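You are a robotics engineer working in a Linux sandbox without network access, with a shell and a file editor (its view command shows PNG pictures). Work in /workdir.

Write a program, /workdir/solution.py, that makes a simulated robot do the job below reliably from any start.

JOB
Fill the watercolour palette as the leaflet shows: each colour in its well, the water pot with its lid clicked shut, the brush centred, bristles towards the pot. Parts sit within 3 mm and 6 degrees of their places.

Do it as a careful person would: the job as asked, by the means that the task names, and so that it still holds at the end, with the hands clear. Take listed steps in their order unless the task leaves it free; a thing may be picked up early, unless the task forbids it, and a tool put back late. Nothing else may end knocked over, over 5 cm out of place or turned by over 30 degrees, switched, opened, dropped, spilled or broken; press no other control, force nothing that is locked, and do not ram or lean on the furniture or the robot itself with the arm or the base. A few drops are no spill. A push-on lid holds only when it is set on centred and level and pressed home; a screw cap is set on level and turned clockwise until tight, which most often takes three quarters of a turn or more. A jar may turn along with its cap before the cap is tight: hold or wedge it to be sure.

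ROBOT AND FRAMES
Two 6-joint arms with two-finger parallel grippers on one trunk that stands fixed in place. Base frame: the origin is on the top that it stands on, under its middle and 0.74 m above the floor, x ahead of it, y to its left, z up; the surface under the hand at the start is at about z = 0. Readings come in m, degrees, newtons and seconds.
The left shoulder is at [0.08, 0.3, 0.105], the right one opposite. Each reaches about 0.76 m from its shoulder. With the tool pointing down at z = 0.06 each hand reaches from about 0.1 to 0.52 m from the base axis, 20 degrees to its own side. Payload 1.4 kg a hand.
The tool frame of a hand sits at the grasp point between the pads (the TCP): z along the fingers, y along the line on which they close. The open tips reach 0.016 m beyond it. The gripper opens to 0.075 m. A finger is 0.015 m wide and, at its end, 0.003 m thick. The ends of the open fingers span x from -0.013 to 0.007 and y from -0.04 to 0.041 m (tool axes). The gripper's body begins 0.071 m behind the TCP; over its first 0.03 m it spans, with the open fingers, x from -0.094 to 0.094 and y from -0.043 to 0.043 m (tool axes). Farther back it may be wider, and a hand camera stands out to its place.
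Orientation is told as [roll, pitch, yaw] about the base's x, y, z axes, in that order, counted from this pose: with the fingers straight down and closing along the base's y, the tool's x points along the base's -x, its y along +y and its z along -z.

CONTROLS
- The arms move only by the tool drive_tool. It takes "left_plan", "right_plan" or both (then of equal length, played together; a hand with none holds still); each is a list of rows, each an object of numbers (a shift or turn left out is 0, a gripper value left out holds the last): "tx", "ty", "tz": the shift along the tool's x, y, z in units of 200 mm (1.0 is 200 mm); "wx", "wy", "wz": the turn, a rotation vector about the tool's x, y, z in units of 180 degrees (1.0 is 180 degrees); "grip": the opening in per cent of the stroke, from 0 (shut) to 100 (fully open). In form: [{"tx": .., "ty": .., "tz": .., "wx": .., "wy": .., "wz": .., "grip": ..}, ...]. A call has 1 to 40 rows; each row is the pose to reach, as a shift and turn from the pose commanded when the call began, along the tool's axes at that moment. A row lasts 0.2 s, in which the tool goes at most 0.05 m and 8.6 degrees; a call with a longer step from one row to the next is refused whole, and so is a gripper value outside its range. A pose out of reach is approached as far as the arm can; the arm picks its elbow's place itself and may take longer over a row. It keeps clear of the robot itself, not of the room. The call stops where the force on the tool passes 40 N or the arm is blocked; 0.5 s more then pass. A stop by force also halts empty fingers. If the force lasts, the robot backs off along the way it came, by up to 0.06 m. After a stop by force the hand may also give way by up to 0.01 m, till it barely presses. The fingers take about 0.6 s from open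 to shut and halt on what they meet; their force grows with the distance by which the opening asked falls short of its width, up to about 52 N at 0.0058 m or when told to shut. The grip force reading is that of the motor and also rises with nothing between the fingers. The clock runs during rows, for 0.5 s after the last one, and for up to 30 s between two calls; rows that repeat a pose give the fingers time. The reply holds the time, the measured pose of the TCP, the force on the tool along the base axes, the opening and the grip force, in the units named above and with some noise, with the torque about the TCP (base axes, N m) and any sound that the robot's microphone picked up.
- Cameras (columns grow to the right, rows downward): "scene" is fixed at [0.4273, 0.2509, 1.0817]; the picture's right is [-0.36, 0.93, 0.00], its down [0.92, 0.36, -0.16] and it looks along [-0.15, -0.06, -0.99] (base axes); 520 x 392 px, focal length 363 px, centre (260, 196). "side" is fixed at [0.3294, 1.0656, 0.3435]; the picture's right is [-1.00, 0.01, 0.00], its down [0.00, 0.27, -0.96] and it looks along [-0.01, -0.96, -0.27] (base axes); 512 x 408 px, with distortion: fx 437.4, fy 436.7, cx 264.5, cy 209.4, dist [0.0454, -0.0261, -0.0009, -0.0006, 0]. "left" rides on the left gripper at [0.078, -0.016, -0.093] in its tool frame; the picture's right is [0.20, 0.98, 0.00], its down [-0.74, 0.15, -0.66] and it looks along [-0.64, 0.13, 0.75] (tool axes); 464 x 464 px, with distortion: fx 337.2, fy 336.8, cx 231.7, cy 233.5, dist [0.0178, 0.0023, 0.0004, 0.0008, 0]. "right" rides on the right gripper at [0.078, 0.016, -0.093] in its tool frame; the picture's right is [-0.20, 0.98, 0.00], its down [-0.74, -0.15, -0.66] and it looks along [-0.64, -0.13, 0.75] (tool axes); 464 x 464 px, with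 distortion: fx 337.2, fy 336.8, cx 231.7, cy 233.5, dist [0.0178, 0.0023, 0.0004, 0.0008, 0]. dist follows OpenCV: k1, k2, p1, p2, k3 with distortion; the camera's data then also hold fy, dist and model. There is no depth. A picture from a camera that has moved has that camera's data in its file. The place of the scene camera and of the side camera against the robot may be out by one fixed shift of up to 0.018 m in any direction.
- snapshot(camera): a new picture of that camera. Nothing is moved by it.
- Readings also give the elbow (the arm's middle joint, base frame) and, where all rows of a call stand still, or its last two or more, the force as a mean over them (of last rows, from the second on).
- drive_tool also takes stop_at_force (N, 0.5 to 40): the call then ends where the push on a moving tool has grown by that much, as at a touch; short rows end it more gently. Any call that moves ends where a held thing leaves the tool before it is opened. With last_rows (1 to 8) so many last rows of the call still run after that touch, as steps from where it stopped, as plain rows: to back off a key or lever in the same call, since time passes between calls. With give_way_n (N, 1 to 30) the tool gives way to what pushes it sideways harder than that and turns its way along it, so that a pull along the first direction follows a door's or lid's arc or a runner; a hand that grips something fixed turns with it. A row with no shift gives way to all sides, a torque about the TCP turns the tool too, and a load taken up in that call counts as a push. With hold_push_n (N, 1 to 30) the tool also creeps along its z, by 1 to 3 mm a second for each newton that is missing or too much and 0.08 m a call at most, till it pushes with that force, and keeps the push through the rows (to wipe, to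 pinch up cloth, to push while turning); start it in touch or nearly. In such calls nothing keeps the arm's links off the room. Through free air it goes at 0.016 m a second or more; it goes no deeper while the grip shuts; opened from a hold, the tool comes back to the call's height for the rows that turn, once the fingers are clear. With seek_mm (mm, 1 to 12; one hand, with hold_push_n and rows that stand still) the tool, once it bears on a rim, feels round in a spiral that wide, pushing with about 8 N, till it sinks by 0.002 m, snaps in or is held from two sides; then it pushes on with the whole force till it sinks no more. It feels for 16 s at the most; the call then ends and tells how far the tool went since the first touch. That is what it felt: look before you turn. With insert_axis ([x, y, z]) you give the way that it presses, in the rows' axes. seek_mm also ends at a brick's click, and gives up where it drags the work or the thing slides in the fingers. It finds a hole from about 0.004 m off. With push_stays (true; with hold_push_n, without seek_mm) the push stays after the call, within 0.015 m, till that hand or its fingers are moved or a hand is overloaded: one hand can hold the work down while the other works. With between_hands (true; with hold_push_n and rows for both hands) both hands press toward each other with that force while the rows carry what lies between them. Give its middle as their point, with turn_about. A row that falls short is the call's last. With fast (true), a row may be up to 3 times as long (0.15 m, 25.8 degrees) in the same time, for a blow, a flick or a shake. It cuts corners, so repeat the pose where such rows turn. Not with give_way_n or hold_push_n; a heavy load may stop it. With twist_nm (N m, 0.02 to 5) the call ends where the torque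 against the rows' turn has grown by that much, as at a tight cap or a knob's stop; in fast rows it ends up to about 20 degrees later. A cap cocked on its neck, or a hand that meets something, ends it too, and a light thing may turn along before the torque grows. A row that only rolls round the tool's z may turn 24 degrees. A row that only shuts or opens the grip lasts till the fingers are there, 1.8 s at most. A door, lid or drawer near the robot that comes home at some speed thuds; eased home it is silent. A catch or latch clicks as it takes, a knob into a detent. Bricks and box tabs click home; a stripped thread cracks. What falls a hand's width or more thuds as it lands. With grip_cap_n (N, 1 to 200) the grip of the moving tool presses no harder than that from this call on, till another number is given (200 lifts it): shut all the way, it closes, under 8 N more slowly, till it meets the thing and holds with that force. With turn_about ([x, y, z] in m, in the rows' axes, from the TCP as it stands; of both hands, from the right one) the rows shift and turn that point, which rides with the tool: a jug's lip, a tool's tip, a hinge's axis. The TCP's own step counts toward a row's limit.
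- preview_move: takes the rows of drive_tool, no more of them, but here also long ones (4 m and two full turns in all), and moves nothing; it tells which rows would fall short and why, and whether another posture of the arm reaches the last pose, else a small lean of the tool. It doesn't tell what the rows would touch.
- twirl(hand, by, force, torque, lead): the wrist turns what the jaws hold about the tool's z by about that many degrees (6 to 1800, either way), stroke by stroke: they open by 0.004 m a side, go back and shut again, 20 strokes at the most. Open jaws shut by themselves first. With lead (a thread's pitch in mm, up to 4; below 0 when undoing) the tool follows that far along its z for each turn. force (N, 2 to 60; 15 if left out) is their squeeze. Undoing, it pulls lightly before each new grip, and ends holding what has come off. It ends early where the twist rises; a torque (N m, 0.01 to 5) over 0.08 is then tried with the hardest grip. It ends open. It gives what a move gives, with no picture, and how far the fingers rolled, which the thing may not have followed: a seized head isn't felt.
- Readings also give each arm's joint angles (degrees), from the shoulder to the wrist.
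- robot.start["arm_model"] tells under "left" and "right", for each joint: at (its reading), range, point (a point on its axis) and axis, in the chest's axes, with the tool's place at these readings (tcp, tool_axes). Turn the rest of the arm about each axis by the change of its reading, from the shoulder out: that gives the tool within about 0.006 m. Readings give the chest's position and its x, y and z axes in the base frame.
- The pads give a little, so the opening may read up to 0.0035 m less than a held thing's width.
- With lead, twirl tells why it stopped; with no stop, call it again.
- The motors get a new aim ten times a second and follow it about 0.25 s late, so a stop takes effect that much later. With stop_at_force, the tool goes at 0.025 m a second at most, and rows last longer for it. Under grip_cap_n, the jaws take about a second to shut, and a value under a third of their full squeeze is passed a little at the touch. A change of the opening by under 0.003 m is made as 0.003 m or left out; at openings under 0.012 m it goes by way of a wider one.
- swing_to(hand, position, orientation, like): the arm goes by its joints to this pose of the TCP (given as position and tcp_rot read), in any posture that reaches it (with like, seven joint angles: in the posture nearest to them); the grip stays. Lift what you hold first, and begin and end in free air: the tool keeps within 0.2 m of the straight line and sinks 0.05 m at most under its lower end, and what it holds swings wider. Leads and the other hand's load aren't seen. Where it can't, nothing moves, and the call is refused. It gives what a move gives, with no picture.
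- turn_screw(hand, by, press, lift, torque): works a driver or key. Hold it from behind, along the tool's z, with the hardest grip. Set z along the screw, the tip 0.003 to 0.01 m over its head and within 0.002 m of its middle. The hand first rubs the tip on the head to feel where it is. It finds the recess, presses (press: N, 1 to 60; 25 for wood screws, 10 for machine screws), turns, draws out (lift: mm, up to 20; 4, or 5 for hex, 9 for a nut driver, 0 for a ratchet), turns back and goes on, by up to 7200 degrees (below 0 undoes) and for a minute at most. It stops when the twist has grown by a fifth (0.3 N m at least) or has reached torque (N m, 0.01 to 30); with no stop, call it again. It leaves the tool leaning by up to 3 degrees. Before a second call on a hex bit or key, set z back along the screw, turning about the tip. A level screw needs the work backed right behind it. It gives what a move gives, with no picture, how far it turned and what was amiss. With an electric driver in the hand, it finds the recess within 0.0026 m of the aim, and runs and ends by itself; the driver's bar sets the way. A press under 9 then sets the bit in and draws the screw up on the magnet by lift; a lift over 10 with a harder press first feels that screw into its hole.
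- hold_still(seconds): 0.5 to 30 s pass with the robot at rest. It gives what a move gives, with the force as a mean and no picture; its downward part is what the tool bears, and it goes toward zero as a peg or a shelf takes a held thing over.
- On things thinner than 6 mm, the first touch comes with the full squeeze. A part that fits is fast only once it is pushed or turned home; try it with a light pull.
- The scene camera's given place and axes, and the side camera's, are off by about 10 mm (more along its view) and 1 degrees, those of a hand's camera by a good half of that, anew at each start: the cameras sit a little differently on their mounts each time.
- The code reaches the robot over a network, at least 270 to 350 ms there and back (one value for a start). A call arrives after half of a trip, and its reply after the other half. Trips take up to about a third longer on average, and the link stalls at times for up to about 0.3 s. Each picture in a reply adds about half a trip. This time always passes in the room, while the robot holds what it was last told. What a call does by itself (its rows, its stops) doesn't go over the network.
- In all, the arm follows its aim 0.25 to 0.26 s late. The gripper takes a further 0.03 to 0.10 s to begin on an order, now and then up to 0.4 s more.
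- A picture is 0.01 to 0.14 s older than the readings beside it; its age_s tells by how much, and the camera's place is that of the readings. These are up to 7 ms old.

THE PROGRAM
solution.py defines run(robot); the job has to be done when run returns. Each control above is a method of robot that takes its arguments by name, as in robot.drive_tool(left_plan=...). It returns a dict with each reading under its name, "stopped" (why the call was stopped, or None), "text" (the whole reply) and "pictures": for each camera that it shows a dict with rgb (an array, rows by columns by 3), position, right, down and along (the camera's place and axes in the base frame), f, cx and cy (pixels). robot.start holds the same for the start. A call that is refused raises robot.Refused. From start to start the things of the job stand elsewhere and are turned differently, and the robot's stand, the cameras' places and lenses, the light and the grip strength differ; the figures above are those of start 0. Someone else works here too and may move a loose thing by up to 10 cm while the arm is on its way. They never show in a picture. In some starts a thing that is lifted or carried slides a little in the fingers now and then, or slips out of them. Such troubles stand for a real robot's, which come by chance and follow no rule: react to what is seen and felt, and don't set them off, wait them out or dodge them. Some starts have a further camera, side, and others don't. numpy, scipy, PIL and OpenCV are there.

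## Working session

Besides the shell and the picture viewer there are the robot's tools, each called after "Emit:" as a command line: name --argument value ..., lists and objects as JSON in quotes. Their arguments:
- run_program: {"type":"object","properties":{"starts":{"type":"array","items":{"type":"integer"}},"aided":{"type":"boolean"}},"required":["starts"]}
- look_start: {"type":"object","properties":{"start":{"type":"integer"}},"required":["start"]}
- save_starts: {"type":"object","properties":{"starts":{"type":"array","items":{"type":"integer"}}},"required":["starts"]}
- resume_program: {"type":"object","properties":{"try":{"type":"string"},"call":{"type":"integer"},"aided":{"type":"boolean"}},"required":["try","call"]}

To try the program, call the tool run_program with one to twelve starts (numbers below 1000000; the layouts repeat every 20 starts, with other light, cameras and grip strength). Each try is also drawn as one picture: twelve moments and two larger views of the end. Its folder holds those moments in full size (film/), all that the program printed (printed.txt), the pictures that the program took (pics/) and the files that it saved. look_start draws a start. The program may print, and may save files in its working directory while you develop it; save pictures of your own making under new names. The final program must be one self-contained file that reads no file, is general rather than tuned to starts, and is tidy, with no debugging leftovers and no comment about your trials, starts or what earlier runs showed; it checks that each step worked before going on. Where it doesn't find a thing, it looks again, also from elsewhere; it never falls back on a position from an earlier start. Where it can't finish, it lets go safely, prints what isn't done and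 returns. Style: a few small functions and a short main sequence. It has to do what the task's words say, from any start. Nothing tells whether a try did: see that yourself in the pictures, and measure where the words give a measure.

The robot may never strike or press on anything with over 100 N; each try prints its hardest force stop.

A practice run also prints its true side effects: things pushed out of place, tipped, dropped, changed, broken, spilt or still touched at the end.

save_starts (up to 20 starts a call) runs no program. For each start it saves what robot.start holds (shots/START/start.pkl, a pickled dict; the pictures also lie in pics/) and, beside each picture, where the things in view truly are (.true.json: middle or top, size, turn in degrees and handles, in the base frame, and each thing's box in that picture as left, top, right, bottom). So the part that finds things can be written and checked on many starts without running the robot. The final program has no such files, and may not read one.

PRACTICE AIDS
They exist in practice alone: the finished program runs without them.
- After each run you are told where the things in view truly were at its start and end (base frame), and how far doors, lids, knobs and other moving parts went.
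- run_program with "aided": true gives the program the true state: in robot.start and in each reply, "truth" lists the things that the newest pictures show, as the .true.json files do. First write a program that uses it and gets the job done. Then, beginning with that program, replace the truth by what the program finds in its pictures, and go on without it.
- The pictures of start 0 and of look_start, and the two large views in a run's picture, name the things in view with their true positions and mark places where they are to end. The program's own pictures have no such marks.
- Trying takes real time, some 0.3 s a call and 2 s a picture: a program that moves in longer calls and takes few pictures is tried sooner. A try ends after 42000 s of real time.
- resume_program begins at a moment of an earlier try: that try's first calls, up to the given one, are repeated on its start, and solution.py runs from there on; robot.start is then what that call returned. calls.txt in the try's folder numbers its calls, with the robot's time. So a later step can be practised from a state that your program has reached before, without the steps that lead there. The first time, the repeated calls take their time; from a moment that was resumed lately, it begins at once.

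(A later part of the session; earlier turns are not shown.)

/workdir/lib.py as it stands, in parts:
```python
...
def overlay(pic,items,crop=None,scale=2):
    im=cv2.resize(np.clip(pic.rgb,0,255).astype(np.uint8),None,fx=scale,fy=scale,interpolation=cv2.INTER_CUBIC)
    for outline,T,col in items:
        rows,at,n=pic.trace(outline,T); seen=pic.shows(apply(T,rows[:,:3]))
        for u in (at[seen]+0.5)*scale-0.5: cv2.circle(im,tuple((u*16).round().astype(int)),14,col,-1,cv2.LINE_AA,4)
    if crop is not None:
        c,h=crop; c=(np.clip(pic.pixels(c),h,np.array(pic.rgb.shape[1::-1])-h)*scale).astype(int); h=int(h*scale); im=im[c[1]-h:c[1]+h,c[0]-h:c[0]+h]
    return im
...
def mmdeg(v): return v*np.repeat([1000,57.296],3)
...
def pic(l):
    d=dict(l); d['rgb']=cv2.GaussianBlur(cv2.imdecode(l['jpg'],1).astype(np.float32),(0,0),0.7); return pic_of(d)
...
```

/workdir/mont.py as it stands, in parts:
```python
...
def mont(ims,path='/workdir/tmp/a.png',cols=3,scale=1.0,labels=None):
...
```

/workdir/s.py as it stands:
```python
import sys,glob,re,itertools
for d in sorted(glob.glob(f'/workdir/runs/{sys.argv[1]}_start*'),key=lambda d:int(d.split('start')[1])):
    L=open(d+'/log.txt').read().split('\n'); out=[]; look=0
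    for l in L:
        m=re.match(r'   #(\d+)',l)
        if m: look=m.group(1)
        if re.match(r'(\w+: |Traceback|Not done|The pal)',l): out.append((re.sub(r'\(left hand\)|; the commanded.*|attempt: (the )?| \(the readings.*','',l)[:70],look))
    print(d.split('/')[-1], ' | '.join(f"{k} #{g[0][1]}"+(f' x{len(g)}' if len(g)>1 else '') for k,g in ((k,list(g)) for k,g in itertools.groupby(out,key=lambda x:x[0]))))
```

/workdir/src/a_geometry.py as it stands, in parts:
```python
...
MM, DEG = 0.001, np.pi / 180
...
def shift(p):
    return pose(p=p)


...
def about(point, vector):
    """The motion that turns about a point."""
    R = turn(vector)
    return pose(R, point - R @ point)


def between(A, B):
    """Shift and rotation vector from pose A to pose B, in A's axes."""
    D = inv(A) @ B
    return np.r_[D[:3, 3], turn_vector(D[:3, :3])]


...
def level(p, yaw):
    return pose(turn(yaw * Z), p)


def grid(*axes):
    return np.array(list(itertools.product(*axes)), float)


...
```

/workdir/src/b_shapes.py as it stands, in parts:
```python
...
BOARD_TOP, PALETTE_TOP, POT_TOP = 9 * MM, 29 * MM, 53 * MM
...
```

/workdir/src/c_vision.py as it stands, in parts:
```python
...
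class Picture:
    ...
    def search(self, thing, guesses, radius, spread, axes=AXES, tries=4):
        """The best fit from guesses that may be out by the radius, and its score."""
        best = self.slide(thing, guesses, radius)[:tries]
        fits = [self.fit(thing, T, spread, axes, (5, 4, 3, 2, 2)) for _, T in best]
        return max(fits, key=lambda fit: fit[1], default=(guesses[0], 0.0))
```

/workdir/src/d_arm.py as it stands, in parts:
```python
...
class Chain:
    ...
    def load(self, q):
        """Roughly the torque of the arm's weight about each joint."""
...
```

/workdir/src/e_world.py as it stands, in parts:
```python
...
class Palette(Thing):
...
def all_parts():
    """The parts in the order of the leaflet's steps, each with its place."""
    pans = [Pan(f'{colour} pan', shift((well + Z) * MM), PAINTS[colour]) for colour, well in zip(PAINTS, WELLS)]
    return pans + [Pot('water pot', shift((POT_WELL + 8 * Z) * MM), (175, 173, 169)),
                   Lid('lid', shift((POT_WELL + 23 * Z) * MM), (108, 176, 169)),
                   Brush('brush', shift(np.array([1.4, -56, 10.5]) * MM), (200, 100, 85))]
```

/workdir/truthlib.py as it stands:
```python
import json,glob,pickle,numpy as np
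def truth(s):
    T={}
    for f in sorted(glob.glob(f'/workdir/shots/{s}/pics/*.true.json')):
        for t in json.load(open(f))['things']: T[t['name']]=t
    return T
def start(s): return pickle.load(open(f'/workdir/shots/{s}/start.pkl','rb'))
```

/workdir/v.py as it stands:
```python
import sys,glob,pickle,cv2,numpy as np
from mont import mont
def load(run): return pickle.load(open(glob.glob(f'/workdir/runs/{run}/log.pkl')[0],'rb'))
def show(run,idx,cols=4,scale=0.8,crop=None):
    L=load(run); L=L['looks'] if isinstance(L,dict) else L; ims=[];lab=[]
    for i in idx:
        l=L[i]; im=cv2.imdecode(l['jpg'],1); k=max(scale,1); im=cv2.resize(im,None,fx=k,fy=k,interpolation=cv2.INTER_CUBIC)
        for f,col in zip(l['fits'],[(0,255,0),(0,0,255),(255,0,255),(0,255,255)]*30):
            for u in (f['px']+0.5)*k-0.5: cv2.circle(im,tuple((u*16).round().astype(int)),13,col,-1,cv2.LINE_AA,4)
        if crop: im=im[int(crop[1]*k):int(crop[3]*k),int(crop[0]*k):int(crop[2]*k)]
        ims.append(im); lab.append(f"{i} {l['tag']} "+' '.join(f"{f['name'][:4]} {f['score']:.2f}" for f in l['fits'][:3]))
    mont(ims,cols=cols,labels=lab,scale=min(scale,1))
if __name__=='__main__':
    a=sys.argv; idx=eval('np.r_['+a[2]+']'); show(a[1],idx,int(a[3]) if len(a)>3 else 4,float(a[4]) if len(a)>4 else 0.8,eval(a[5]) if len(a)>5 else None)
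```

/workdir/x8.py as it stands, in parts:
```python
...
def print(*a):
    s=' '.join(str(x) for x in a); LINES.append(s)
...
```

Emit:
run_program --starts '[60,62,63,65,66,67,69,71,73,74,77,79]' --aided false

```text
start 60: the program ran to its end; ended at 1354 s after 554 calls; force stops 0; side effects: none; picture: runs/020_start60/film.png
truly, at the start (base frame, m): beech palette middle [0.375, 0.163, 0.028], turned -135.0 degrees; white watercolour pan middle [0.192, 0.006, 0.016], turned 26.0 degrees; yellow watercolour pan middle [0.689, 0.328, 0.011], turned 3.0 degrees; orange watercolour pan middle [0.182, -0.119, 0.012], turned 88.0 degrees; red watercolour pan middle [0.655, 0.264, 0.013], turned -114.0 degrees; pink watercolour pan middle [0.482, 0.372, 0.016], turned -8.0 degrees; purple watercolour pan middle [0.127, 0.113, 0.016], turned -97.0 degrees; blue watercolour pan middle [0.296, 0.445, 0.007], turned 171.0 degrees; green watercolour pan middle [0.1, 0.019, 0.016], turned 74.0 degrees; brown watercolour pan middle [0.594, 0.346, 0.016], turned -143.0 degrees; black watercolour pan middle [0.492, 0.111, 0.015], turned 41.0 degrees; steel water pot middle [0.266, -0.01, 0.027], turned 131.0 degrees; wash brush middle [0.288, 0.247, 0.022], turned -135.0 degrees; teal pot lid middle [0.23, -0.161, 0.011], turned 155.0 degrees; watercolour board middle [0.361, 0.177, 0.009], turned -135.0 degrees; watercolour palette leaflet middle [0.548, -0.01, 0.133], turned -135.0 degrees
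truly, at the end (base frame, m): beech palette middle [0.374, 0.163, 0.028], turned -135.0 degrees; white watercolour pan middle [0.475, 0.199, 0.03], turned 45.0 degrees; yellow watercolour pan middle [0.449, 0.174, 0.03], turned 45.0 degrees; orange watercolour pan middle [0.424, 0.148, 0.03], turned -135.0 degrees; red watercolour pan middle [0.398, 0.123, 0.03], turned 46.0 degrees; pink watercolour pan middle [0.373, 0.097, 0.03], turned -135.0 degrees; purple watercolour pan middle [0.434, 0.239, 0.03], turned 45.0 degrees; blue watercolour pan middle [0.409, 0.214, 0.03], turned 45.0 degrees; green watercolour pan middle [0.384, 0.188, 0.03], turned 45.0 degrees; brown watercolour pan middle [0.359, 0.163, 0.03], turned -135.0 degrees; black watercolour pan middle [0.333, 0.137, 0.03], turned -135.0 degrees; steel water pot middle [0.322, 0.084, 0.037], turned 133.0 degrees; wash brush middle [0.333, 0.201, 0.04], turned -135.0 degrees; teal pot lid middle [0.322, 0.084, 0.052], turned 125.0 degrees
attempt: things lie otherwise than they seemed
attempt: the purple pan did not go in
attempt: the black pan did not go in
attempt: the black pan did not go in
The palette is filled.

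start 62: the program ran to its end; ended at 1008 s after 414 calls; force stops 0; side effects: none; picture: runs/020_start62/film.png
truly, at the start (base frame, m): beech palette middle [0.388, 0.172, 0.028], turned -135.0 degrees; white watercolour pan middle [0.256, 0.062, 0.016], turned 83.0 degrees; yellow watercolour pan middle [0.632, 0.379, 0.016], turned -17.0 degrees; orange watercolour pan middle [0.266, -0.058, 0.016], turned -174.0 degrees; red watercolour pan middle [0.511, 0.303, 0.016], turned -6.0 degrees; pink watercolour pan middle [0.312, 0.412, 0.007], turned 26.0 degrees; purple watercolour pan middle [0.114, -0.006, 0.016], turned 29.0 degrees; blue watercolour pan middle [0.536, 0.451, 0.016], turned 44.0 degrees; green watercolour pan middle [0.13, 0.063, 0.016], turned -136.0 degrees; brown watercolour pan middle [0.559, 0.387, 0.016], turned 136.0 degrees; black watercolour pan middle [0.611, 0.24, 0.016], turned -138.0 degrees; steel water pot middle [0.301, -0.009, 0.027], turned -135.0 degrees; wash brush middle [0.301, 0.256, 0.022], turned -135.0 degrees; teal pot lid middle [0.236, -0.125, 0.013], turned 114.0 degrees; watercolour palette leaflet middle [0.539, -0.022, 0.133], turned -136.0 degrees
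truly, at the end (base frame, m): beech palette middle [0.387, 0.172, 0.028], turned -135.0 degrees; white watercolour pan middle [0.487, 0.209, 0.03], turned 46.0 degrees; yellow watercolour pan middle [0.462, 0.184, 0.03], turned 45.0 degrees; orange watercolour pan middle [0.437, 0.158, 0.03], turned -135.0 degrees; red watercolour pan middle [0.412, 0.132, 0.03], turned -135.0 degrees; pink watercolour pan middle [0.386, 0.107, 0.03], turned 46.0 degrees; purple watercolour pan middle [0.447, 0.248, 0.03], turned 46.0 degrees; blue watercolour pan middle [0.422, 0.222, 0.03], turned -135.0 degrees; green watercolour pan middle [0.397, 0.197, 0.03], turned -135.0 degrees; brown watercolour pan middle [0.372, 0.171, 0.03], turned 45.0 degrees; black watercolour pan middle [0.347, 0.146, 0.03], turned -135.0 degrees; steel water pot middle [0.337, 0.093, 0.037], turned 168.0 degrees; wash brush middle [0.346, 0.21, 0.04], turned -134.0 degrees; teal pot lid middle [0.337, 0.093, 0.052], turned -171.0 degrees
attempt: the pink pan did not go in
attempt: the black pan did not go in
attempt: the water pot does not sit in its place
The palette is filled.

start 63: the program ran to its end; ended at 1109 s after 466 calls; force stops 0; side effects: none; picture: runs/020_start63/film.png
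truly, at the start (base frame, m): beech palette middle [0.375, 0.163, 0.028], turned -135.0 degrees; white watercolour pan middle [0.242, 0.041, 0.016], turned -78.0 degrees; yellow watercolour pan middle [0.568, 0.299, 0.016], turned -132.0 degrees; orange watercolour pan middle [0.223, -0.157, 0.011], turned -90.0 degrees; red watercolour pan middle [0.625, 0.39, 0.012], turned 103.0 degrees; pink watercolour pan middle [0.487, 0.354, 0.016], turned -173.0 degrees; purple watercolour pan middle [0.11, 0.049, 0.016], turned -86.0 degrees; blue watercolour pan middle [0.556, 0.454, 0.012], turned -155.0 degrees; green watercolour pan middle [0.117, 0.164, 0.007], turned -53.0 degrees; brown watercolour pan middle [0.617, 0.313, 0.016], turned -105.0 degrees; black watercolour pan middle [0.501, 0.129, 0.016], turned 96.0 degrees; steel water pot middle [0.286, -0.018, 0.027], turned -135.0 degrees; wash brush middle [0.288, 0.247, 0.022], turned -135.0 degrees; teal pot lid middle [0.152, -0.083, 0.012], turned 153.0 degrees; watercolour palette leaflet middle [0.548, -0.01, 0.133], turned -135.0 degrees
truly, at the end (base frame, m): beech palette middle [0.374, 0.162, 0.028], turned -135.0 degrees; white watercolour pan middle [0.474, 0.199, 0.03], turned -135.0 degrees; yellow watercolour pan middle [0.449, 0.173, 0.03], turned -135.0 degrees; orange watercolour pan middle [0.424, 0.149, 0.03], turned 45.0 degrees; red watercolour pan middle [0.398, 0.123, 0.03], turned 45.0 degrees; pink watercolour pan middle [0.373, 0.097, 0.03], turned -135.0 degrees; purple watercolour pan middle [0.434, 0.239, 0.03], turned -135.0 degrees; blue watercolour pan middle [0.409, 0.213, 0.03], turned -135.0 degrees; green watercolour pan middle [0.384, 0.188, 0.03], turned 45.0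 degrees; brown watercolour pan middle [0.359, 0.162, 0.03], turned -135.0 degrees; black watercolour pan middle [0.333, 0.136, 0.03], turned 45.0 degrees; steel water pot middle [0.324, 0.084, 0.037], turned -113.0 degrees; wash brush middle [0.333, 0.201, 0.04], turned -135.0 degrees; teal pot lid middle [0.324, 0.084, 0.052], turned 56.0 degrees
attempt: the orange pan does not sit in its place
The palette is filled.

start 65: the program ran to its end; ended at 2926 s after 1046 calls; force stops 0; side effects: none; picture: runs/020_start65/film.png
truly, at the start (base frame, m): beech palette middle [0.375, 0.163, 0.028], turned -135.0 degrees; white watercolour pan middle [0.223, 0.046, 0.016], turned -135.0 degrees; yellow watercolour pan middle [0.678, 0.283, 0.011], turned -33.0 degrees; orange watercolour pan middle [0.178, -0.028, 0.016], turned -122.0 degrees; red watercolour pan middle [0.618, 0.318, 0.016], turned 57.0 degrees; pink watercolour pan middle [0.518, 0.488, 0.013], turned 107.0 degrees; purple watercolour pan middle [0.179, 0.08, 0.016], turned 148.0 degrees; blue watercolour pan middle [0.298, 0.428, 0.007], turned -89.0 degrees; green watercolour pan middle [0.146, 0.143, 0.016], turned -76.0 degrees; brown watercolour pan middle [0.482, 0.281, 0.016], turned 154.0 degrees; black watercolour pan middle [0.487, 0.12, 0.016], turned 157.0 degrees; steel water pot middle [0.314, -0.045, 0.027], turned 44.0 degrees; wash brush middle [0.288, 0.247, 0.022], turned -135.0 degrees; teal pot lid middle [0.244, -0.097, 0.015], turned 156.0 degrees; watercolour board middle [0.361, 0.177, 0.009], turned -135.0 degrees; watercolour palette leaflet middle [0.518, -0.04, 0.133], turned -134.0 degrees
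truly, at the end (base frame, m): beech palette middle [0.374, 0.163, 0.028], turned -135.0 degrees; white watercolour pan middle [0.474, 0.2, 0.03], turned 45.0 degrees; yellow watercolour pan middle [0.449, 0.175, 0.03], turned 45.0 degrees; orange watercolour pan middle [0.423, 0.148, 0.03], turned -135.0 degrees; red watercolour pan middle [0.399, 0.123, 0.03], turned -135.0 degrees; pink watercolour pan middle [0.373, 0.098, 0.03], turned 45.0 degrees; purple watercolour pan middle [0.434, 0.239, 0.03], turned -135.0 degrees; blue watercolour pan middle [0.409, 0.214, 0.03], turned -135.0 degrees; green watercolour pan middle [0.384, 0.189, 0.03], turned 46.0 degrees; brown watercolour pan middle [0.358, 0.163, 0.03], turned 45.0 degrees; black watercolour pan middle [0.334, 0.137, 0.03], turned -135.0 degrees; steel water pot middle [0.324, 0.084, 0.037], turned -17.0 degrees; wash brush middle [0.334, 0.202, 0.04], turned -135.0 degrees; teal pot lid middle [0.324, 0.084, 0.052], turned -114.0 degrees
attempt: the white pan is not between the fingers
attempt: the white pan is not where it was
attempt: the white pan is not between the fingers
attempt: the yellow pan is not between the fingers
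attempt: the green pan did not go in
The palette is filled.

start 66: the program ran to its end; ended at 44 s after 23 calls; force stops 0; side effects: none; picture: runs/020_start66/film.png
truly, at the start (base frame, m): beech palette middle [0.375, 0.163, 0.028], turned -135.0 degrees; white watercolour pan middle [0.243, -0.153, 0.012], turned -101.0 degrees; yellow watercolour pan middle [0.696, 0.295, 0.007], turned -41.0 degrees; orange watercolour pan middle [0.166, -0.011, 0.016], turned -135.0 degrees; red watercolour pan middle [0.579, 0.326, 0.016], turned -36.0 degrees; pink watercolour pan middle [0.282, 0.452, 0.007], turned 105.0 degrees; purple watercolour pan middle [0.151, 0.142, 0.016], turned 161.0 degrees; blue watercolour pan middle [0.538, 0.467, 0.012], turned -128.0 degrees; green watercolour pan middle [0.122, 0.086, 0.016], turned 6.0 degrees; brown watercolour pan middle [0.635, 0.37, 0.013], turned -99.0 degrees; black watercolour pan middle [0.59, 0.258, 0.016], turned -66.0 degrees; steel water pot middle [0.254, -0.011, 0.027], turned 151.0 degrees; wash brush middle [0.288, 0.247, 0.022], turned -135.0 degrees; teal pot lid middle [0.181, -0.118, 0.012], turned -108.0 degrees; watercolour palette leaflet middle [0.552, 0.009, 0.133], turned -136.0 degrees
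truly, at the end (base frame, m): beech palette middle [0.375, 0.163, 0.028], turned -135.0 degrees; white watercolour pan middle [0.243, -0.153, 0.012], turned -101.0 degrees; yellow watercolour pan middle [0.696, 0.295, 0.007], turned -41.0 degrees; orange watercolour pan middle [0.166, -0.011, 0.016], turned -135.0 degrees; red watercolour pan middle [0.579, 0.326, 0.016], turned -36.0 degrees; pink watercolour pan middle [0.282, 0.452, 0.007], turned 105.0 degrees; purple watercolour pan middle [0.151, 0.142, 0.016], turned 161.0 degrees; blue watercolour pan middle [0.538, 0.467, 0.012], turned -128.0 degrees; green watercolour pan middle [0.122, 0.086, 0.016], turned 6.0 degrees; brown watercolour pan middle [0.635, 0.37, 0.013], turned -99.0 degrees; black watercolour pan middle [0.59, 0.258, 0.016], turned -66.0 degrees; steel water pot middle [0.254, -0.011, 0.027], turned 151.0 degrees; wash brush middle [0.288, 0.247, 0.022], turned -135.0 degrees; teal pot lid middle [0.181, -0.118, 0.012], turned -108.0 degrees; watercolour board middle [0.361, 0.177, 0.009], turned -135.0 degrees; watercolour palette leaflet middle [0.552, 0.009, 0.133], turned -136.0 degrees
get_ready: the hand does not see the palette well enough
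get_ready: swing_to was refused: it found no way there; nothing moved
get_ready: swing_to was refused: it found no way there; nothing moved
Not done: white pan, yellow pan, orange pan, red pan, pink pan, purple pan, blue pan, green pan, brown pan, black pan, water pot, lid, brush

start 67: the program ran to its end; ended at 24091 s after 7705 calls; force stops 0; side effects: none; picture: runs/020_start67/film.png
truly, at the start (base frame, m): beech palette middle [0.375, 0.166, 0.028], turned -136.0 degrees; white watercolour pan middle [0.224, 0.015, 0.016], turned -86.0 degrees; yellow watercolour pan middle [0.655, 0.3, 0.016], turned -76.0 degrees; orange watercolour pan middle [0.125, -0.04, 0.015], turned -67.0 degrees; red watercolour pan middle [0.471, 0.287, 0.016], turned -136.0 degrees; pink watercolour pan middle [0.514, 0.411, 0.016], turned 78.0 degrees; purple watercolour pan middle [0.195, 0.102, 0.016], turned 97.0 degrees; blue watercolour pan middle [0.449, 0.401, 0.016], turned 7.0 degrees; green watercolour pan middle [0.097, 0.029, 0.016], turned -120.0 degrees; brown watercolour pan middle [0.626, 0.393, 0.012], turned -2.0 degrees; black watercolour pan middle [0.571, 0.214, 0.016], turned 68.0 degrees; steel water pot middle [0.282, -0.012, 0.027], turned -136.0 degrees; wash brush middle [0.291, 0.253, 0.022], turned -136.0 degrees; teal pot lid middle [0.193, -0.096, 0.015], turned -78.0 degrees; watercolour board middle [0.361, 0.181, 0.009], turned -136.0 degrees; watercolour palette leaflet middle [0.558, -0.005, 0.133], turned -133.0 degrees
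truly, at the end (base frame, m): beech palette middle [0.381, 0.177, 0.028], turned -137.0 degrees; white watercolour pan middle [0.51, 0.239, 0.016], turned -137.0 degrees; yellow watercolour pan middle [0.482, 0.21, 0.03], turned -137.0 degrees; orange watercolour pan middle [0.456, 0.185, 0.03], turned -137.0 degrees; red watercolour pan middle [0.429, 0.161, 0.03], turned -137.0 degrees; pink watercolour pan middle [0.403, 0.136, 0.03], turned 43.0 degrees; purple watercolour pan middle [0.189, 0.475, 0.012], turned -137.0 degrees; blue watercolour pan middle [0.444, 0.25, 0.03], turned -137.0 degrees; green watercolour pan middle [0.418, 0.226, 0.03], turned -137.0 degrees; brown watercolour pan middle [0.392, 0.201, 0.03], turned 43.0 degrees; black watercolour pan middle [0.365, 0.177, 0.03], turned 43.0 degrees; steel water pot middle [0.125, 0.077, 0.027], turned 98.0 degrees; wash brush middle [0.267, 0.015, 0.024], turned -139.0 degrees; teal pot lid middle [0.193, -0.096, 0.015], turned -78.0 degrees; type forme leaflet middle [0.333, -0.296, -0.197], turned -135.0 degrees
attempt: the brush did not go in
attempt: the brush did not go in
attempt: the brush did not go in
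attempt: the brush did not go in
attempt: the brush did not go in
Not done: white pan, purple pan, water pot, lid, brush

start 69: the program ran to its end; ended at 16130 s after 5174 calls; force stops 1, the hardest at 40 N; side effects: none; picture: runs/020_start69/film.png
truly, at the start (base frame, m): beech palette middle [0.375, 0.163, 0.028], turned -135.0 degrees; white watercolour pan middle [0.23, 0.064, 0.016], turned -105.0 degrees; yellow watercolour pan middle [0.595, 0.304, 0.016], turned -176.0 degrees; orange watercolour pan middle [0.173, -0.052, 0.016], turned -138.0 degrees; red watercolour pan middle [0.541, 0.342, 0.016], turned 120.0 degrees; pink watercolour pan middle [0.46, 0.433, 0.016], turned 106.0 degrees; purple watercolour pan middle [0.129, 0.004, 0.016], turned 3.0 degrees; blue watercolour pan middle [0.533, 0.463, 0.015], turned 76.0 degrees; green watercolour pan middle [0.11, 0.137, 0.012], turned -87.0 degrees; brown watercolour pan middle [0.617, 0.361, 0.016], turned -136.0 degrees; black watercolour pan middle [0.556, 0.228, 0.016], turned -38.0 degrees; steel water pot middle [0.267, -0.001, 0.027], turned -37.0 degrees; wash brush middle [0.288, 0.247, 0.022], turned -135.0 degrees; teal pot lid middle [0.24, -0.124, 0.015], turned 97.0 degrees; watercolour board middle [0.361, 0.177, 0.009], turned -135.0 degrees; watercolour palette leaflet middle [0.555, 0.01, 0.133], turned -134.0 degrees
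truly, at the end (base frame, m): beech palette middle [0.372, 0.16, 0.028], turned -135.0 degrees; white watercolour pan middle [0.499, 0.226, 0.016], turned -135.0 degrees; yellow watercolour pan middle [0.473, 0.196, 0.03], turned -135.0 degrees; orange watercolour pan middle [0.447, 0.17, 0.03], turned -135.0 degrees; red watercolour pan middle [0.422, 0.145, 0.03], turned 45.0 degrees; pink watercolour pan middle [0.396, 0.12, 0.03], turned 45.0 degrees; purple watercolour pan middle [0.465, 0.271, 0.016], turned 49.0 degrees; blue watercolour pan middle [0.433, 0.236, 0.03], turned -135.0 degrees; green watercolour pan middle [0.407, 0.211, 0.03], turned -135.0 degrees; brown watercolour pan middle [0.382, 0.185, 0.03], turned -135.0 degrees; black watercolour pan middle [0.356, 0.16, 0.03], turned -135.0 degrees; steel water pot middle [0.247, 0.035, 0.027], turned 107.0 degrees; wash brush middle [0.458, 0.414, 0.015], turned -140.0 degrees; teal pot lid middle [0.24, -0.124, 0.015], turned 97.0 degrees
attempt: the brush did not go in
attempt: the palette is not where it was
attempt: the palette is not where it was
attempt: the palette is not where it was
attempt: the palette is not where it was
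Not done: white pan, purple pan, water pot, lid, brush

start 71: the program ran to its end; ended at 1169 s after 550 calls; force stops 0; side effects: none; picture: runs/020_start71/film.png
truly, at the start (base frame, m): beech palette middle [0.375, 0.163, 0.028], turned -135.0 degrees; white watercolour pan middle [0.124, -0.055, 0.013], turned 141.0 degrees; yellow watercolour pan middle [0.701, 0.299, 0.007], turned -48.0 degrees; orange watercolour pan middle [0.187, 0.015, 0.016], turned -142.0 degrees; red watercolour pan middle [0.613, 0.261, 0.016], turned -27.0 degrees; pink watercolour pan middle [0.395, 0.349, 0.016], turned 9.0 degrees; purple watercolour pan middle [0.194, 0.089, 0.016], turned -15.0 degrees; blue watercolour pan middle [0.447, 0.32, 0.016], turned -99.0 degrees; green watercolour pan middle [0.105, 0.189, 0.007], turned -7.0 degrees; brown watercolour pan middle [0.594, 0.414, 0.012], turned 16.0 degrees; black watercolour pan middle [0.558, 0.2, 0.016], turned 46.0 degrees; steel water pot middle [0.269, -0.016, 0.027], turned -166.0 degrees; wash brush middle [0.288, 0.247, 0.022], turned -135.0 degrees; teal pot lid middle [0.23, -0.074, 0.015], turned -135.0 degrees; watercolour board middle [0.361, 0.177, 0.009], turned -135.0 degrees; watercolour palette leaflet middle [0.544, -0.026, 0.133], turned -137.0 degrees
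truly, at the end (base frame, m): beech palette middle [0.374, 0.164, 0.028], turned -135.0 degrees; white watercolour pan middle [0.474, 0.201, 0.03], turned -134.0 degrees; yellow watercolour pan middle [0.448, 0.175, 0.03], turned 45.0 degrees; orange watercolour pan middle [0.423, 0.15, 0.03], turned -135.0 degrees; red watercolour pan middle [0.398, 0.124, 0.03], turned 45.0 degrees; pink watercolour pan middle [0.373, 0.098, 0.03], turned -135.0 degrees; purple watercolour pan middle [0.434, 0.24, 0.03], turned 45.0 degrees; blue watercolour pan middle [0.409, 0.214, 0.03], turned -135.0 degrees; green watercolour pan middle [0.383, 0.189, 0.03], turned 45.0 degrees; brown watercolour pan middle [0.358, 0.163, 0.03], turned 45.0 degrees; black watercolour pan middle [0.333, 0.137, 0.03], turned 45.0 degrees; steel water pot middle [0.323, 0.085, 0.037], turned -153.0 degrees; wash brush middle [0.333, 0.202, 0.04], turned -135.0 degrees; teal pot lid middle [0.323, 0.085, 0.052], turned -117.0 degrees
attempt: the white pan did not go in
attempt: the white pan did not go in
attempt: the lid did not go in
attempt: the brush does not sit in its place
attempt: the brush is not between the fingers
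The palette is filled.

start 73: the program ran to its end; ended at 1164 s after 554 calls; force stops 0; side effects: none; picture: runs/020_start73/film.png
truly, at the start (base frame, m): beech palette middle [0.375, 0.163, 0.028], turned -135.0 degrees; white watercolour pan middle [0.227, 0.054, 0.016], turned 148.0 degrees; yellow watercolour pan middle [0.703, 0.308, 0.007], turned 114.0 degrees; orange watercolour pan middle [0.192, -0.005, 0.016], turned -19.0 degrees; red watercolour pan middle [0.515, 0.293, 0.016], turned -135.0 degrees; pink watercolour pan middle [0.479, 0.465, 0.016], turned 107.0 degrees; purple watercolour pan middle [0.113, 0.179, 0.007], turned -92.0 degrees; blue watercolour pan middle [0.505, 0.372, 0.016], turned -16.0 degrees; green watercolour pan middle [0.149, 0.059, 0.016], turned 2.0 degrees; brown watercolour pan middle [0.639, 0.373, 0.012], turned -173.0 degrees; black watercolour pan middle [0.529, 0.24, 0.016], turned 150.0 degrees; steel water pot middle [0.281, 0.002, 0.027], turned 136.0 degrees; wash brush middle [0.288, 0.247, 0.022], turned -135.0 degrees; teal pot lid middle [0.187, -0.1, 0.015], turned -83.0 degrees; watercolour board middle [0.361, 0.177, 0.009], turned -135.0 degrees; watercolour palette leaflet middle [0.575, 0.024, 0.133], turned -134.0 degrees
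truly, at the end (base frame, m): beech palette middle [0.374, 0.163, 0.028], turned -135.0 degrees; white watercolour pan middle [0.474, 0.2, 0.03], turned -135.0 degrees; yellow watercolour pan middle [0.448, 0.174, 0.03], turned 45.0 degrees; orange watercolour pan middle [0.423, 0.149, 0.03], turned 45.0 degrees; red watercolour pan middle [0.398, 0.124, 0.03], turned -135.0 degrees; pink watercolour pan middle [0.372, 0.097, 0.03], turned 45.0 degrees; purple watercolour pan middle [0.434, 0.239, 0.03], turned -135.0 degrees; blue watercolour pan middle [0.409, 0.214, 0.03], turned -134.0 degrees; green watercolour pan middle [0.383, 0.189, 0.03], turned 45.0 degrees; brown watercolour pan middle [0.358, 0.163, 0.03], turned -135.0 degrees; black watercolour pan middle [0.333, 0.137, 0.03], turned 46.0 degrees; steel water pot middle [0.323, 0.084, 0.037], turned 19.0 degrees; wash brush middle [0.334, 0.201, 0.04], turned -135.0 degrees; teal pot lid middle [0.323, 0.084, 0.052], turned -53.0 degrees
attempt: the water pot does not sit in its place
attempt: the water pot does not sit in its place
attempt: stopped in row 1 (left hand): the held thing left the tool; the commanded pose is now the measured one
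The palette is filled.

start 74: the program ran to its end; ended at 9416 s after 3414 calls; force stops 0; side effects: none; picture: runs/020_start74/film.png
truly, at the start (base frame, m): beech palette middle [0.375, 0.163, 0.028], turned -135.0 degrees; white watercolour pan middle [0.228, 0.001, 0.016], turned -100.0 degrees; yellow watercolour pan middle [0.49, 0.316, 0.016], turned -167.0 degrees; orange watercolour pan middle [0.143, -0.02, 0.016], turned -69.0 degrees; red watercolour pan middle [0.687, 0.329, 0.007], turned -123.0 degrees; pink watercolour pan middle [0.397, 0.38, 0.016], turned -9.0 degrees; purple watercolour pan middle [0.203, 0.098, 0.016], turned -86.0 degrees; blue watercolour pan middle [0.515, 0.46, 0.016], turned -138.0 degrees; green watercolour pan middle [0.097, 0.152, 0.007], turned -178.0 degrees; brown watercolour pan middle [0.569, 0.385, 0.016], turned 24.0 degrees; black watercolour pan middle [0.415, 0.025, 0.011], turned -44.0 degrees; steel water pot middle [0.311, -0.033, 0.027], turned 19.0 degrees; wash brush middle [0.288, 0.247, 0.022], turned -135.0 degrees; teal pot lid middle [0.262, -0.105, 0.015], turned 165.0 degrees; watercolour board middle [0.361, 0.177, 0.009], turned -135.0 degrees; watercolour palette leaflet middle [0.548, -0.01, 0.133], turned -135.0 degrees
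truly, at the end (base frame, m): beech palette middle [0.425, 0.498, 0.025], turned -94.0 degrees; white watercolour pan middle [0.473, 0.556, 0.027], turned -94.0 degrees; yellow watercolour pan middle [0.471, 0.52, 0.029], turned -94.0 degrees; orange watercolour pan middle [0.468, 0.484, 0.03], turned -94.0 degrees; red watercolour pan middle [0.466, 0.448, 0.031], turned -94.0 degrees; pink watercolour pan middle [0.279, 0.013, 0.021], turned 177.0 degrees; purple watercolour pan middle [0.418, 0.559, 0.025], turned -94.0 degrees; blue watercolour pan middle [0.416, 0.524, 0.027], turned 86.0 degrees; green watercolour pan middle [0.413, 0.488, 0.028], turned -94.0 degrees; brown watercolour pan middle [0.41, 0.452, 0.029], turned 86.0 degrees; black watercolour pan middle [0.471, 0.631, 0.007], turned 86.0 degrees; steel water pot middle [0.328, -0.022, 0.027], turned 142.0 degrees; wash brush middle [0.365, 0.462, 0.036], turned -95.0 degrees; teal pot lid middle [0.261, -0.105, 0.015], turned 165.0 degrees
set_down: the arm did not get where it was sent
glide: the arm did not get where it was sent
empty_hand: the arm did not get where it was sent
attempt: the black pan is not where it was
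inspect: the palette is not where it was
Not done: pink pan, black pan, water pot, lid

start 77: the program ran to its end; ended at 1295 s after 794 calls; force stops 0; side effects: none; picture: runs/020_start77/film.png
truly, at the start (base frame, m): beech palette middle [0.32, 0.194, 0.028], turned 38.0 degrees; white watercolour pan middle [0.19, -0.124, 0.011], turned -72.0 degrees; yellow watercolour pan middle [0.514, 0.366, 0.016], turned -177.0 degrees; orange watercolour pan middle [0.182, 0.066, 0.016], turned -148.0 degrees; red watercolour pan middle [0.619, 0.301, 0.013], turned -131.0 degrees; pink watercolour pan middle [0.373, 0.446, 0.016], turned 29.0 degrees; purple watercolour pan middle [0.075, 0.171, 0.012], turned -146.0 degrees; blue watercolour pan middle [0.233, 0.494, 0.007], turned -121.0 degrees; green watercolour pan middle [0.125, 0.183, 0.016], turned 49.0 degrees; brown watercolour pan middle [0.552, 0.412, 0.016], turned -107.0 degrees; black watercolour pan middle [0.354, 0.053, 0.016], turned 85.0 degrees; steel water pot middle [0.253, -0.003, 0.027], turned -153.0 degrees; wash brush middle [0.253, 0.282, 0.022], turned -135.0 degrees; teal pot lid middle [0.152, -0.07, 0.015], turned 46.0 degrees; watercolour board middle [0.325, 0.212, 0.009], turned -135.0 degrees; watercolour palette leaflet middle [0.516, 0.018, 0.133], turned -134.0 degrees
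truly, at the end (base frame, m): beech palette middle [0.321, 0.194, 0.028], turned 38.0 degrees; white watercolour pan middle [0.217, 0.17, 0.03], turned 38.0 degrees; yellow watercolour pan middle [0.245, 0.192, 0.03], turned -142.0 degrees; orange watercolour pan middle [0.273, 0.214, 0.03], turned -142.0 degrees; red watercolour pan middle [0.301, 0.236, 0.03], turned -142.0 degrees; pink watercolour pan middle [0.33, 0.259, 0.03], turned 38.0 degrees; purple watercolour pan middle [0.251, 0.126, 0.03], turned -142.0 degrees; blue watercolour pan middle [0.279, 0.148, 0.03], turned -142.0 degrees; green watercolour pan middle [0.308, 0.17, 0.03], turned 38.0 degrees; brown watercolour pan middle [0.336, 0.192, 0.03], turned -142.0 degrees; black watercolour pan middle [0.364, 0.214, 0.03], turned 38.0 degrees; steel water pot middle [0.38, 0.266, 0.037], turned -116.0 degrees; wash brush middle [0.353, 0.149, 0.04], turned 38.0 degrees; teal pot lid middle [0.38, 0.266, 0.052], turned -150.0 degrees
attempt: things lie otherwise than they seemed
attempt: the brush does not sit in its place
attempt: the brush does not sit in its place
attempt: the brush does not sit in its place
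Not done: brush

start 79: the program ran to its end; ended at 969 s after 422 calls; force stops 0; side effects: none; picture: runs/020_start79/film.png
truly, at the start (base frame, m): beech palette middle [0.375, 0.163, 0.028], turned -135.0 degrees; white watercolour pan middle [0.223, 0.046, 0.016], turned -135.0 degrees; yellow watercolour pan middle [0.505, 0.3, 0.016], turned -57.0 degrees; orange watercolour pan middle [0.143, -0.02, 0.016], turned 75.0 degrees; red watercolour pan middle [0.569, 0.363, 0.016], turned 112.0 degrees; pink watercolour pan middle [0.5, 0.563, 0.007], turned -46.0 degrees; purple watercolour pan middle [0.134, 0.088, 0.016], turned -102.0 degrees; blue watercolour pan middle [0.369, 0.461, 0.007], turned -37.0 degrees; green watercolour pan middle [0.114, 0.179, 0.007], turned 117.0 degrees; brown watercolour pan middle [0.693, 0.299, 0.012], turned 77.0 degrees; black watercolour pan middle [0.563, 0.207, 0.016], turned 27.0 degrees; steel water pot middle [0.286, -0.018, 0.027], turned -135.0 degrees; wash brush middle [0.288, 0.247, 0.022], turned -135.0 degrees; teal pot lid middle [0.207, -0.086, 0.015], turned 176.0 degrees; watercolour palette leaflet middle [0.515, -0.051, 0.133], turned -133.0 degrees
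truly, at the end (base frame, m): beech palette middle [0.374, 0.162, 0.028], turned -135.0 degrees; white watercolour pan middle [0.475, 0.199, 0.03], turned -135.0 degrees; yellow watercolour pan middle [0.449, 0.173, 0.03], turned -135.0 degrees; orange watercolour pan middle [0.424, 0.149, 0.03], turned 46.0 degrees; red watercolour pan middle [0.399, 0.122, 0.03], turned 44.0 degrees; pink watercolour pan middle [0.373, 0.097, 0.03], turned -135.0 degrees; purple watercolour pan middle [0.435, 0.238, 0.03], turned -135.0 degrees; blue watercolour pan middle [0.41, 0.214, 0.03], turned -135.0 degrees; green watercolour pan middle [0.384, 0.187, 0.03], turned -135.0 degrees; brown watercolour pan middle [0.359, 0.162, 0.03], turned 45.0 degrees; black watercolour pan middle [0.333, 0.136, 0.03], turned 44.0 degrees; steel water pot middle [0.323, 0.083, 0.037], turned -135.0 degrees; wash brush middle [0.335, 0.201, 0.04], turned -135.0 degrees; teal pot lid middle [0.323, 0.083, 0.052], turned -140.0 degrees
The palette is filled.
```

```bash
cd /workdir; for s in 60 62 63 65 66 67 69 71 73 74 77 79; do echo "== $s"; grep -E "^(offsets|palette|board|leaflet|calib|get_ready)" runs/020_start$s/log.txt | head -14 | sed -E 's/calibration view/cv/; s/(0\.[0-9]{2})[0-9]+/\1/g' | tr '\n' ';'; echo; done
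```

```text
== 60
offsets mount 0.80;palette 0.81;board 0.81;leaflet 0.92;cv 0.85;cv 0.85;cv 0.85;cv 0.83;cv 0.86;cv 0.85;cv 0.82;offsets [ 0.  -0.5  0.2  0.3  1.7  0.9] 0.00;palette 0.81;board 0.81;
== 62
offsets mount 0.68;palette 0.84;board 0.79;leaflet 0.86;cv 0.87;cv 0.85;cv 0.86;cv 0.84;cv 0.86;cv 0.86;cv 0.84;offsets [ 0.  -0.7  0.6 -0.4  1.2 -3.1] 0.00;palette 0.84;board 0.80;
== 63
offsets mount 0.81;palette 0.83;board 0.82;leaflet 0.90;cv 0.84;cv 0.86;cv 0.85;cv 0.85;cv 0.86;cv 0.87;cv 0.84;offsets [ 0.  -0.2 -0.3 -0.   0.2 -3.2] 0.00;palette 0.83;board 0.82;
== 65
offsets mount 0.78;palette 0.83;board 0.78;leaflet 0.76;cv 0.84;cv 0.85;cv 0.84;cv 0.81;cv 0.83;cv 0.85;cv 0.82;offsets [-0.  -0.4 -0.6 -3.5 -1.8 -2. ] 0.00;palette 0.83;board 0.77;
== 66
offsets mount 0.85;palette 0.84;board 0.81;leaflet 0.87;cv 0.28;cv 0.40;cv 0.30;cv 0.37;cv 0.85;cv 0.85;cv 0.85;get_ready: the hand does not see the palette well enough;get_ready: swing_to was refused: it found no way there; nothing moved;get_ready: swing_to was refused: it found no way there; nothing moved;
== 67
offsets mount 0.71;palette 0.88;board 0.80;leaflet 0.94;cv 0.61;cv 0.64;cv 0.62;cv 0.66;cv 0.61;cv 0.65;cv 0.62;offsets [-0.  -0.3 -0.1  0.2 -0.1 -2.4] 0.00;palette 0.88;board 0.80;
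== 69
offsets mount 0.82;palette 0.82;board 0.75;leaflet 0.92;cv 0.59;cv 0.61;cv 0.59;cv 0.63;cv 0.61;cv 0.62;cv 0.61;offsets [-0.  -0.2 -0.1  1.  -1.   0.8] 0.00;palette 0.82;board 0.75;
== 71
offsets mount 0.80;palette 0.85;board 0.80;leaflet 0.92;cv 0.84;cv 0.83;cv 0.81;cv 0.80;cv 0.84;cv 0.85;cv 0.83;offsets [ 0.  -0.6  0.4 -0.4  0.4 -2.4] 0.00;palette 0.85;board 0.80;
== 73
offsets mount 0.86;palette 0.83;board 0.76;leaflet 0.92;cv 0.88;cv 0.84;cv 0.84;cv 0.84;cv 0.86;cv 0.85;cv 0.84;offsets [ 0.  -0.3  0.9  2.7  1.  -1.2] 0.00;palette 0.83;board 0.76;
== 74
offsets mount 0.86;palette 0.85;board 0.76;leaflet 0.89;cv 0.63;cv 0.71;cv 0.61;cv 0.58;cv 0.66;cv 0.71;cv 0.86;offsets [-0.  -0.2  0.1 -0.3 -0.7  2. ] 0.00;palette 0.85;board 0.76;
== 77
offsets mount 0.84;palette 0.82;board 0.79;leaflet 0.93;cv 0.88;cv 0.84;cv 0.84;cv 0.86;cv 0.85;cv 0.86;cv 0.83;offsets [-0.  -0.4 -0.5 -4.1  0.5  3.4] 0.00;palette 0.82;board 0.78;
== 79
offsets mount 0.76;palette 0.85;board 0.84;leaflet 0.92;cv 0.85;cv 0.85;cv 0.85;cv 0.83;cv 0.87;cv 0.85;cv 0.80;offsets [-0.  -0.3 -0.1 -2.3 -1.9  0.5] 0.00;palette 0.85;board 0.84;
```

```bash
cd /workdir && python3 s.py 020 | cut -c1-900
```

```text
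020_start60 things lie otherwise than they seemed #82 | purple pan did not go in #117 | black pan did not go in #153 x2 | The palette is filled. #196
020_start62 pink pan did not go in #70 | black pan did not go in #116 | water pot does not sit in its place #133 | The palette is filled. #164
020_start63 orange pan does not sit in its place #55 | The palette is filled. #172
020_start65 white pan is not where it was #51 x2 | white pan does not sit in its place #106 | white pan is not where it was #107 x2 | arm did not get where it was sent #174 | white pan is not where it was #175 | white pan is not between the fingers #222 x2 | white pan is not where it was #273 | white pan is not between the fingers #294 | yellow pan is not between the fingers #304 | green pan did not go in #378 | The palette is filled. #455
020_start66 get_ready: the hand does not see the palette well enough #0 | get_ready: swing_to was refused: it found no way there; nothing moved #0 x2 | Not done: white pan, yellow pan, orange pan, red pan, pink pan, purple #0
020_start67 white pan did not go in #52 x2 | arm did not get where it was sent #55 x10 | set_down: the arm did not get where it was sent #55 | glide: the arm did not get where it was sent #55 | empty_hand: the arm did not get where it was sent #55 | orange pan did not go in #71 x3 | there is no way to take the red pan #113 x24 | blue pan is not where it was #146 | brown pan did not go in #232 | arm did not get where it was sent #234 | palette is not where it was #307 x12 | arm did not get where it was sent #326 | palette is not where it was #386 | white pan did not go in #389 | palette is not where it was #392 | white pan did not go in #394 | palette is not where it was #423 x5 | there is no way to take the red pan #450 x24 | palette is not where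 it was #480 x3 | white pan did not go in #497 x2 | palette is not where it was #528 | white pan did not go in #531 x2 | palette is not where it
020_start69 white pan did not go in #39 x2 | arm did not get where it was sent #41 x10 | set_down: the arm did not get where it was sent #41 | glide: the arm did not get where it was sent #41 | empty_hand: the arm did not get where it was sent #41 | purple pan does not sit in its place #84 | purple pan is not where it was #86 x3 | things lie otherwise than they seemed #185 | palette is not where it was #192 x21 | purple pan is not where it was #442 x2 | there is no way to take the purple pan #481 x10 | palette is not where it was #499 x12 | there is no way to take the purple pan #526 x2 | purple pan is not where it was #528 | things lie otherwise than they seemed #548 | purple pan is not where it was #550 x3 | there is no way to take the purple pan #614 x5 | water pot did not go in #625 | palette is not where it was #626 x5 | water pot did not go in #635 x2 | palette is not where it was 
020_start71 white pan did not go in #30 x2 | lid did not go in #155 | brush does not sit in its place #170 | brush is not between the fingers #175 | The palette is filled. #191
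020_start73 water pot does not sit in its place #135 x2 | stopped in row 1 : the held thing left the tool #150 | The palette is filled. #184
020_start74 orange pan did not go in #57 | red pan did not go in #102 | pink pan did not go in #112 x6 | palette is not where it was #182 x4 | stopped in row 25 : the held thing left the tool #225 | green pan did not go in #266 | black pan did not go in #309 x5 | palette is not where it was #341 x3 | stopped in row 18 : the held thing left the tool #343 | palette is not where it was #367 | pink pan did not go in #376 x2 | palette is not where it was #380 x3 | take_stock: stopped in row 40 : the held thing left the tool #384 | pink pan is not between the fingers #384 | stopped in row 9 : the held thing left the tool #442 | pink pan did not go in #464 x2 | palette is not where it was #468 x2 | black pan did not go in #495 x2 | palette is not where it was #499 | black pan did not go in #502 x6 | pink pan did not go in #571 x2 | palette is not where it was #575 | pink pan did not go in #577 
020_start77 things lie otherwise than they seemed #145 | brush does not sit in its place #157 x3 | Not done: brush #221
020_start79 The palette is filled. #153
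```

```bash
cd /workdir && cat > t57.py <<'EOF'
from lib import *
ims=[];labs=[]
TRUE={66:(0.375,0.163,-135),67:(0.375,0.166,-136),69:(0.375,0.163,-135),74:(0.375,0.163,-135),60:(0.375,0.163,-135),79:(0.375,0.163,-135)}
pal=Palette(all_parts())
for s in (66,67,69,74,60,79):
    L=load(f'020_start{s}'); l=L['looks'][1]; p=pic(l); x,y,a=TRUE[s]; T=level((x,y,PALETTE_TOP),a*DEG)
    guesses=[shift(up*Z)@about(T[:3,3],yaw*DEG*Z)@T for yaw,up in grid(range(-6,7,2),(-0.01,0,0.01))]
    F,sc=p.search(pal,guesses,0.05,(20,20,20,4,4,4))
    print(s,l['tag'],round(sc,2),mmdeg(between(T,F)),p.eye)
    ims.append(overlay(p,[(pal.outline,T,(255,0,0)),(pal.outline,F,(0,255,0))],scale=1)[...,::-1]); labs.append(str(s))
mont(ims,cols=3,labels=labs,scale=1)
EOF
python3 t57.py; cat mont.py | head -20; ls runs/020_start67 runs/020_start67/pics | head -20; head -12 runs/020_start67/calls.txt | cut -c1-200
```

```text
66 view 0.87 [ 6.6  -5.79 -4.   -0.81 -2.77 -3.14] [0.26 0.17 0.22]
67 view 0.82 [ 2.22 -5.15 -1.88 -0.22 -0.09  1.17] [0.25 0.2  0.22]
69 view 0.83 [ 2.13 -2.19 -1.8  -0.03  1.17 -1.39] [0.26 0.2  0.22]
74 view 0.88 [ 3.16 -2.13 -1.34 -0.59  0.68 -2.7 ] [0.23 0.19 0.24]
60 view 0.86 [ 7.05 -1.95 -1.83  0.5  -1.6  -0.55] [0.25 0.19 0.24]
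79 view 0.86 [ -4.12 -11.    -1.84  -3.15   1.    -1.1 ] [0.27 0.19 0.24]
import cv2,numpy as np,pickle
def mont(ims,path='/workdir/tmp/a.png',cols=3,scale=1.0,labels=None):
    ims=[cv2.resize(np.ascontiguousarray(i),None,fx=scale,fy=scale,interpolation=cv2.INTER_CUBIC if scale>1 else cv2.INTER_AREA) for i in ims]
    H=max(i.shape[0] for i in ims);W=max(i.shape[1] for i in ims);n=len(ims);rws=-(-n//cols)
    o=np.zeros((H*rws,W*min(cols,n),3),np.uint8)
    for k,i in enumerate(ims):
        if i.ndim==2: i=np.dstack([i]*3)
        y,x=k//cols*H,k%cols*W; o[y:y+i.shape[0],x:x+i.shape[1]]=i
        if labels: cv2.putText(o,str(labels[k]),(x+3,y+14),0,0.5,(0,0,0),3);cv2.putText(o,str(labels[k]),(x+3,y+14),0,0.5,(255,255,0),1)
    cv2.imwrite(path,o[:,:,::-1])
runs/020_start67:
calls.txt
film
film.png
log.pkl
log.txt
pics
printed.txt
solution.py

runs/020_start67/pics:
000_left.json
000_left.png
000_right.json
000_right.png
000_scene.json
000_scene.png
000_side.json
000_side.png
003_left.json
1 1.4 s swing_to
2 2.6 s swing_to
3 3.1 s snapshot
4 7.6 s drive_tool
5 8.0 s snapshot
6 14.2 s drive_tool
7 14.6 s snapshot
8 18.4 s drive_tool
9 18.9 s snapshot
10 24.1 s drive_tool
11 24.5 s snapshot
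12 27.6 s drive_tool
```

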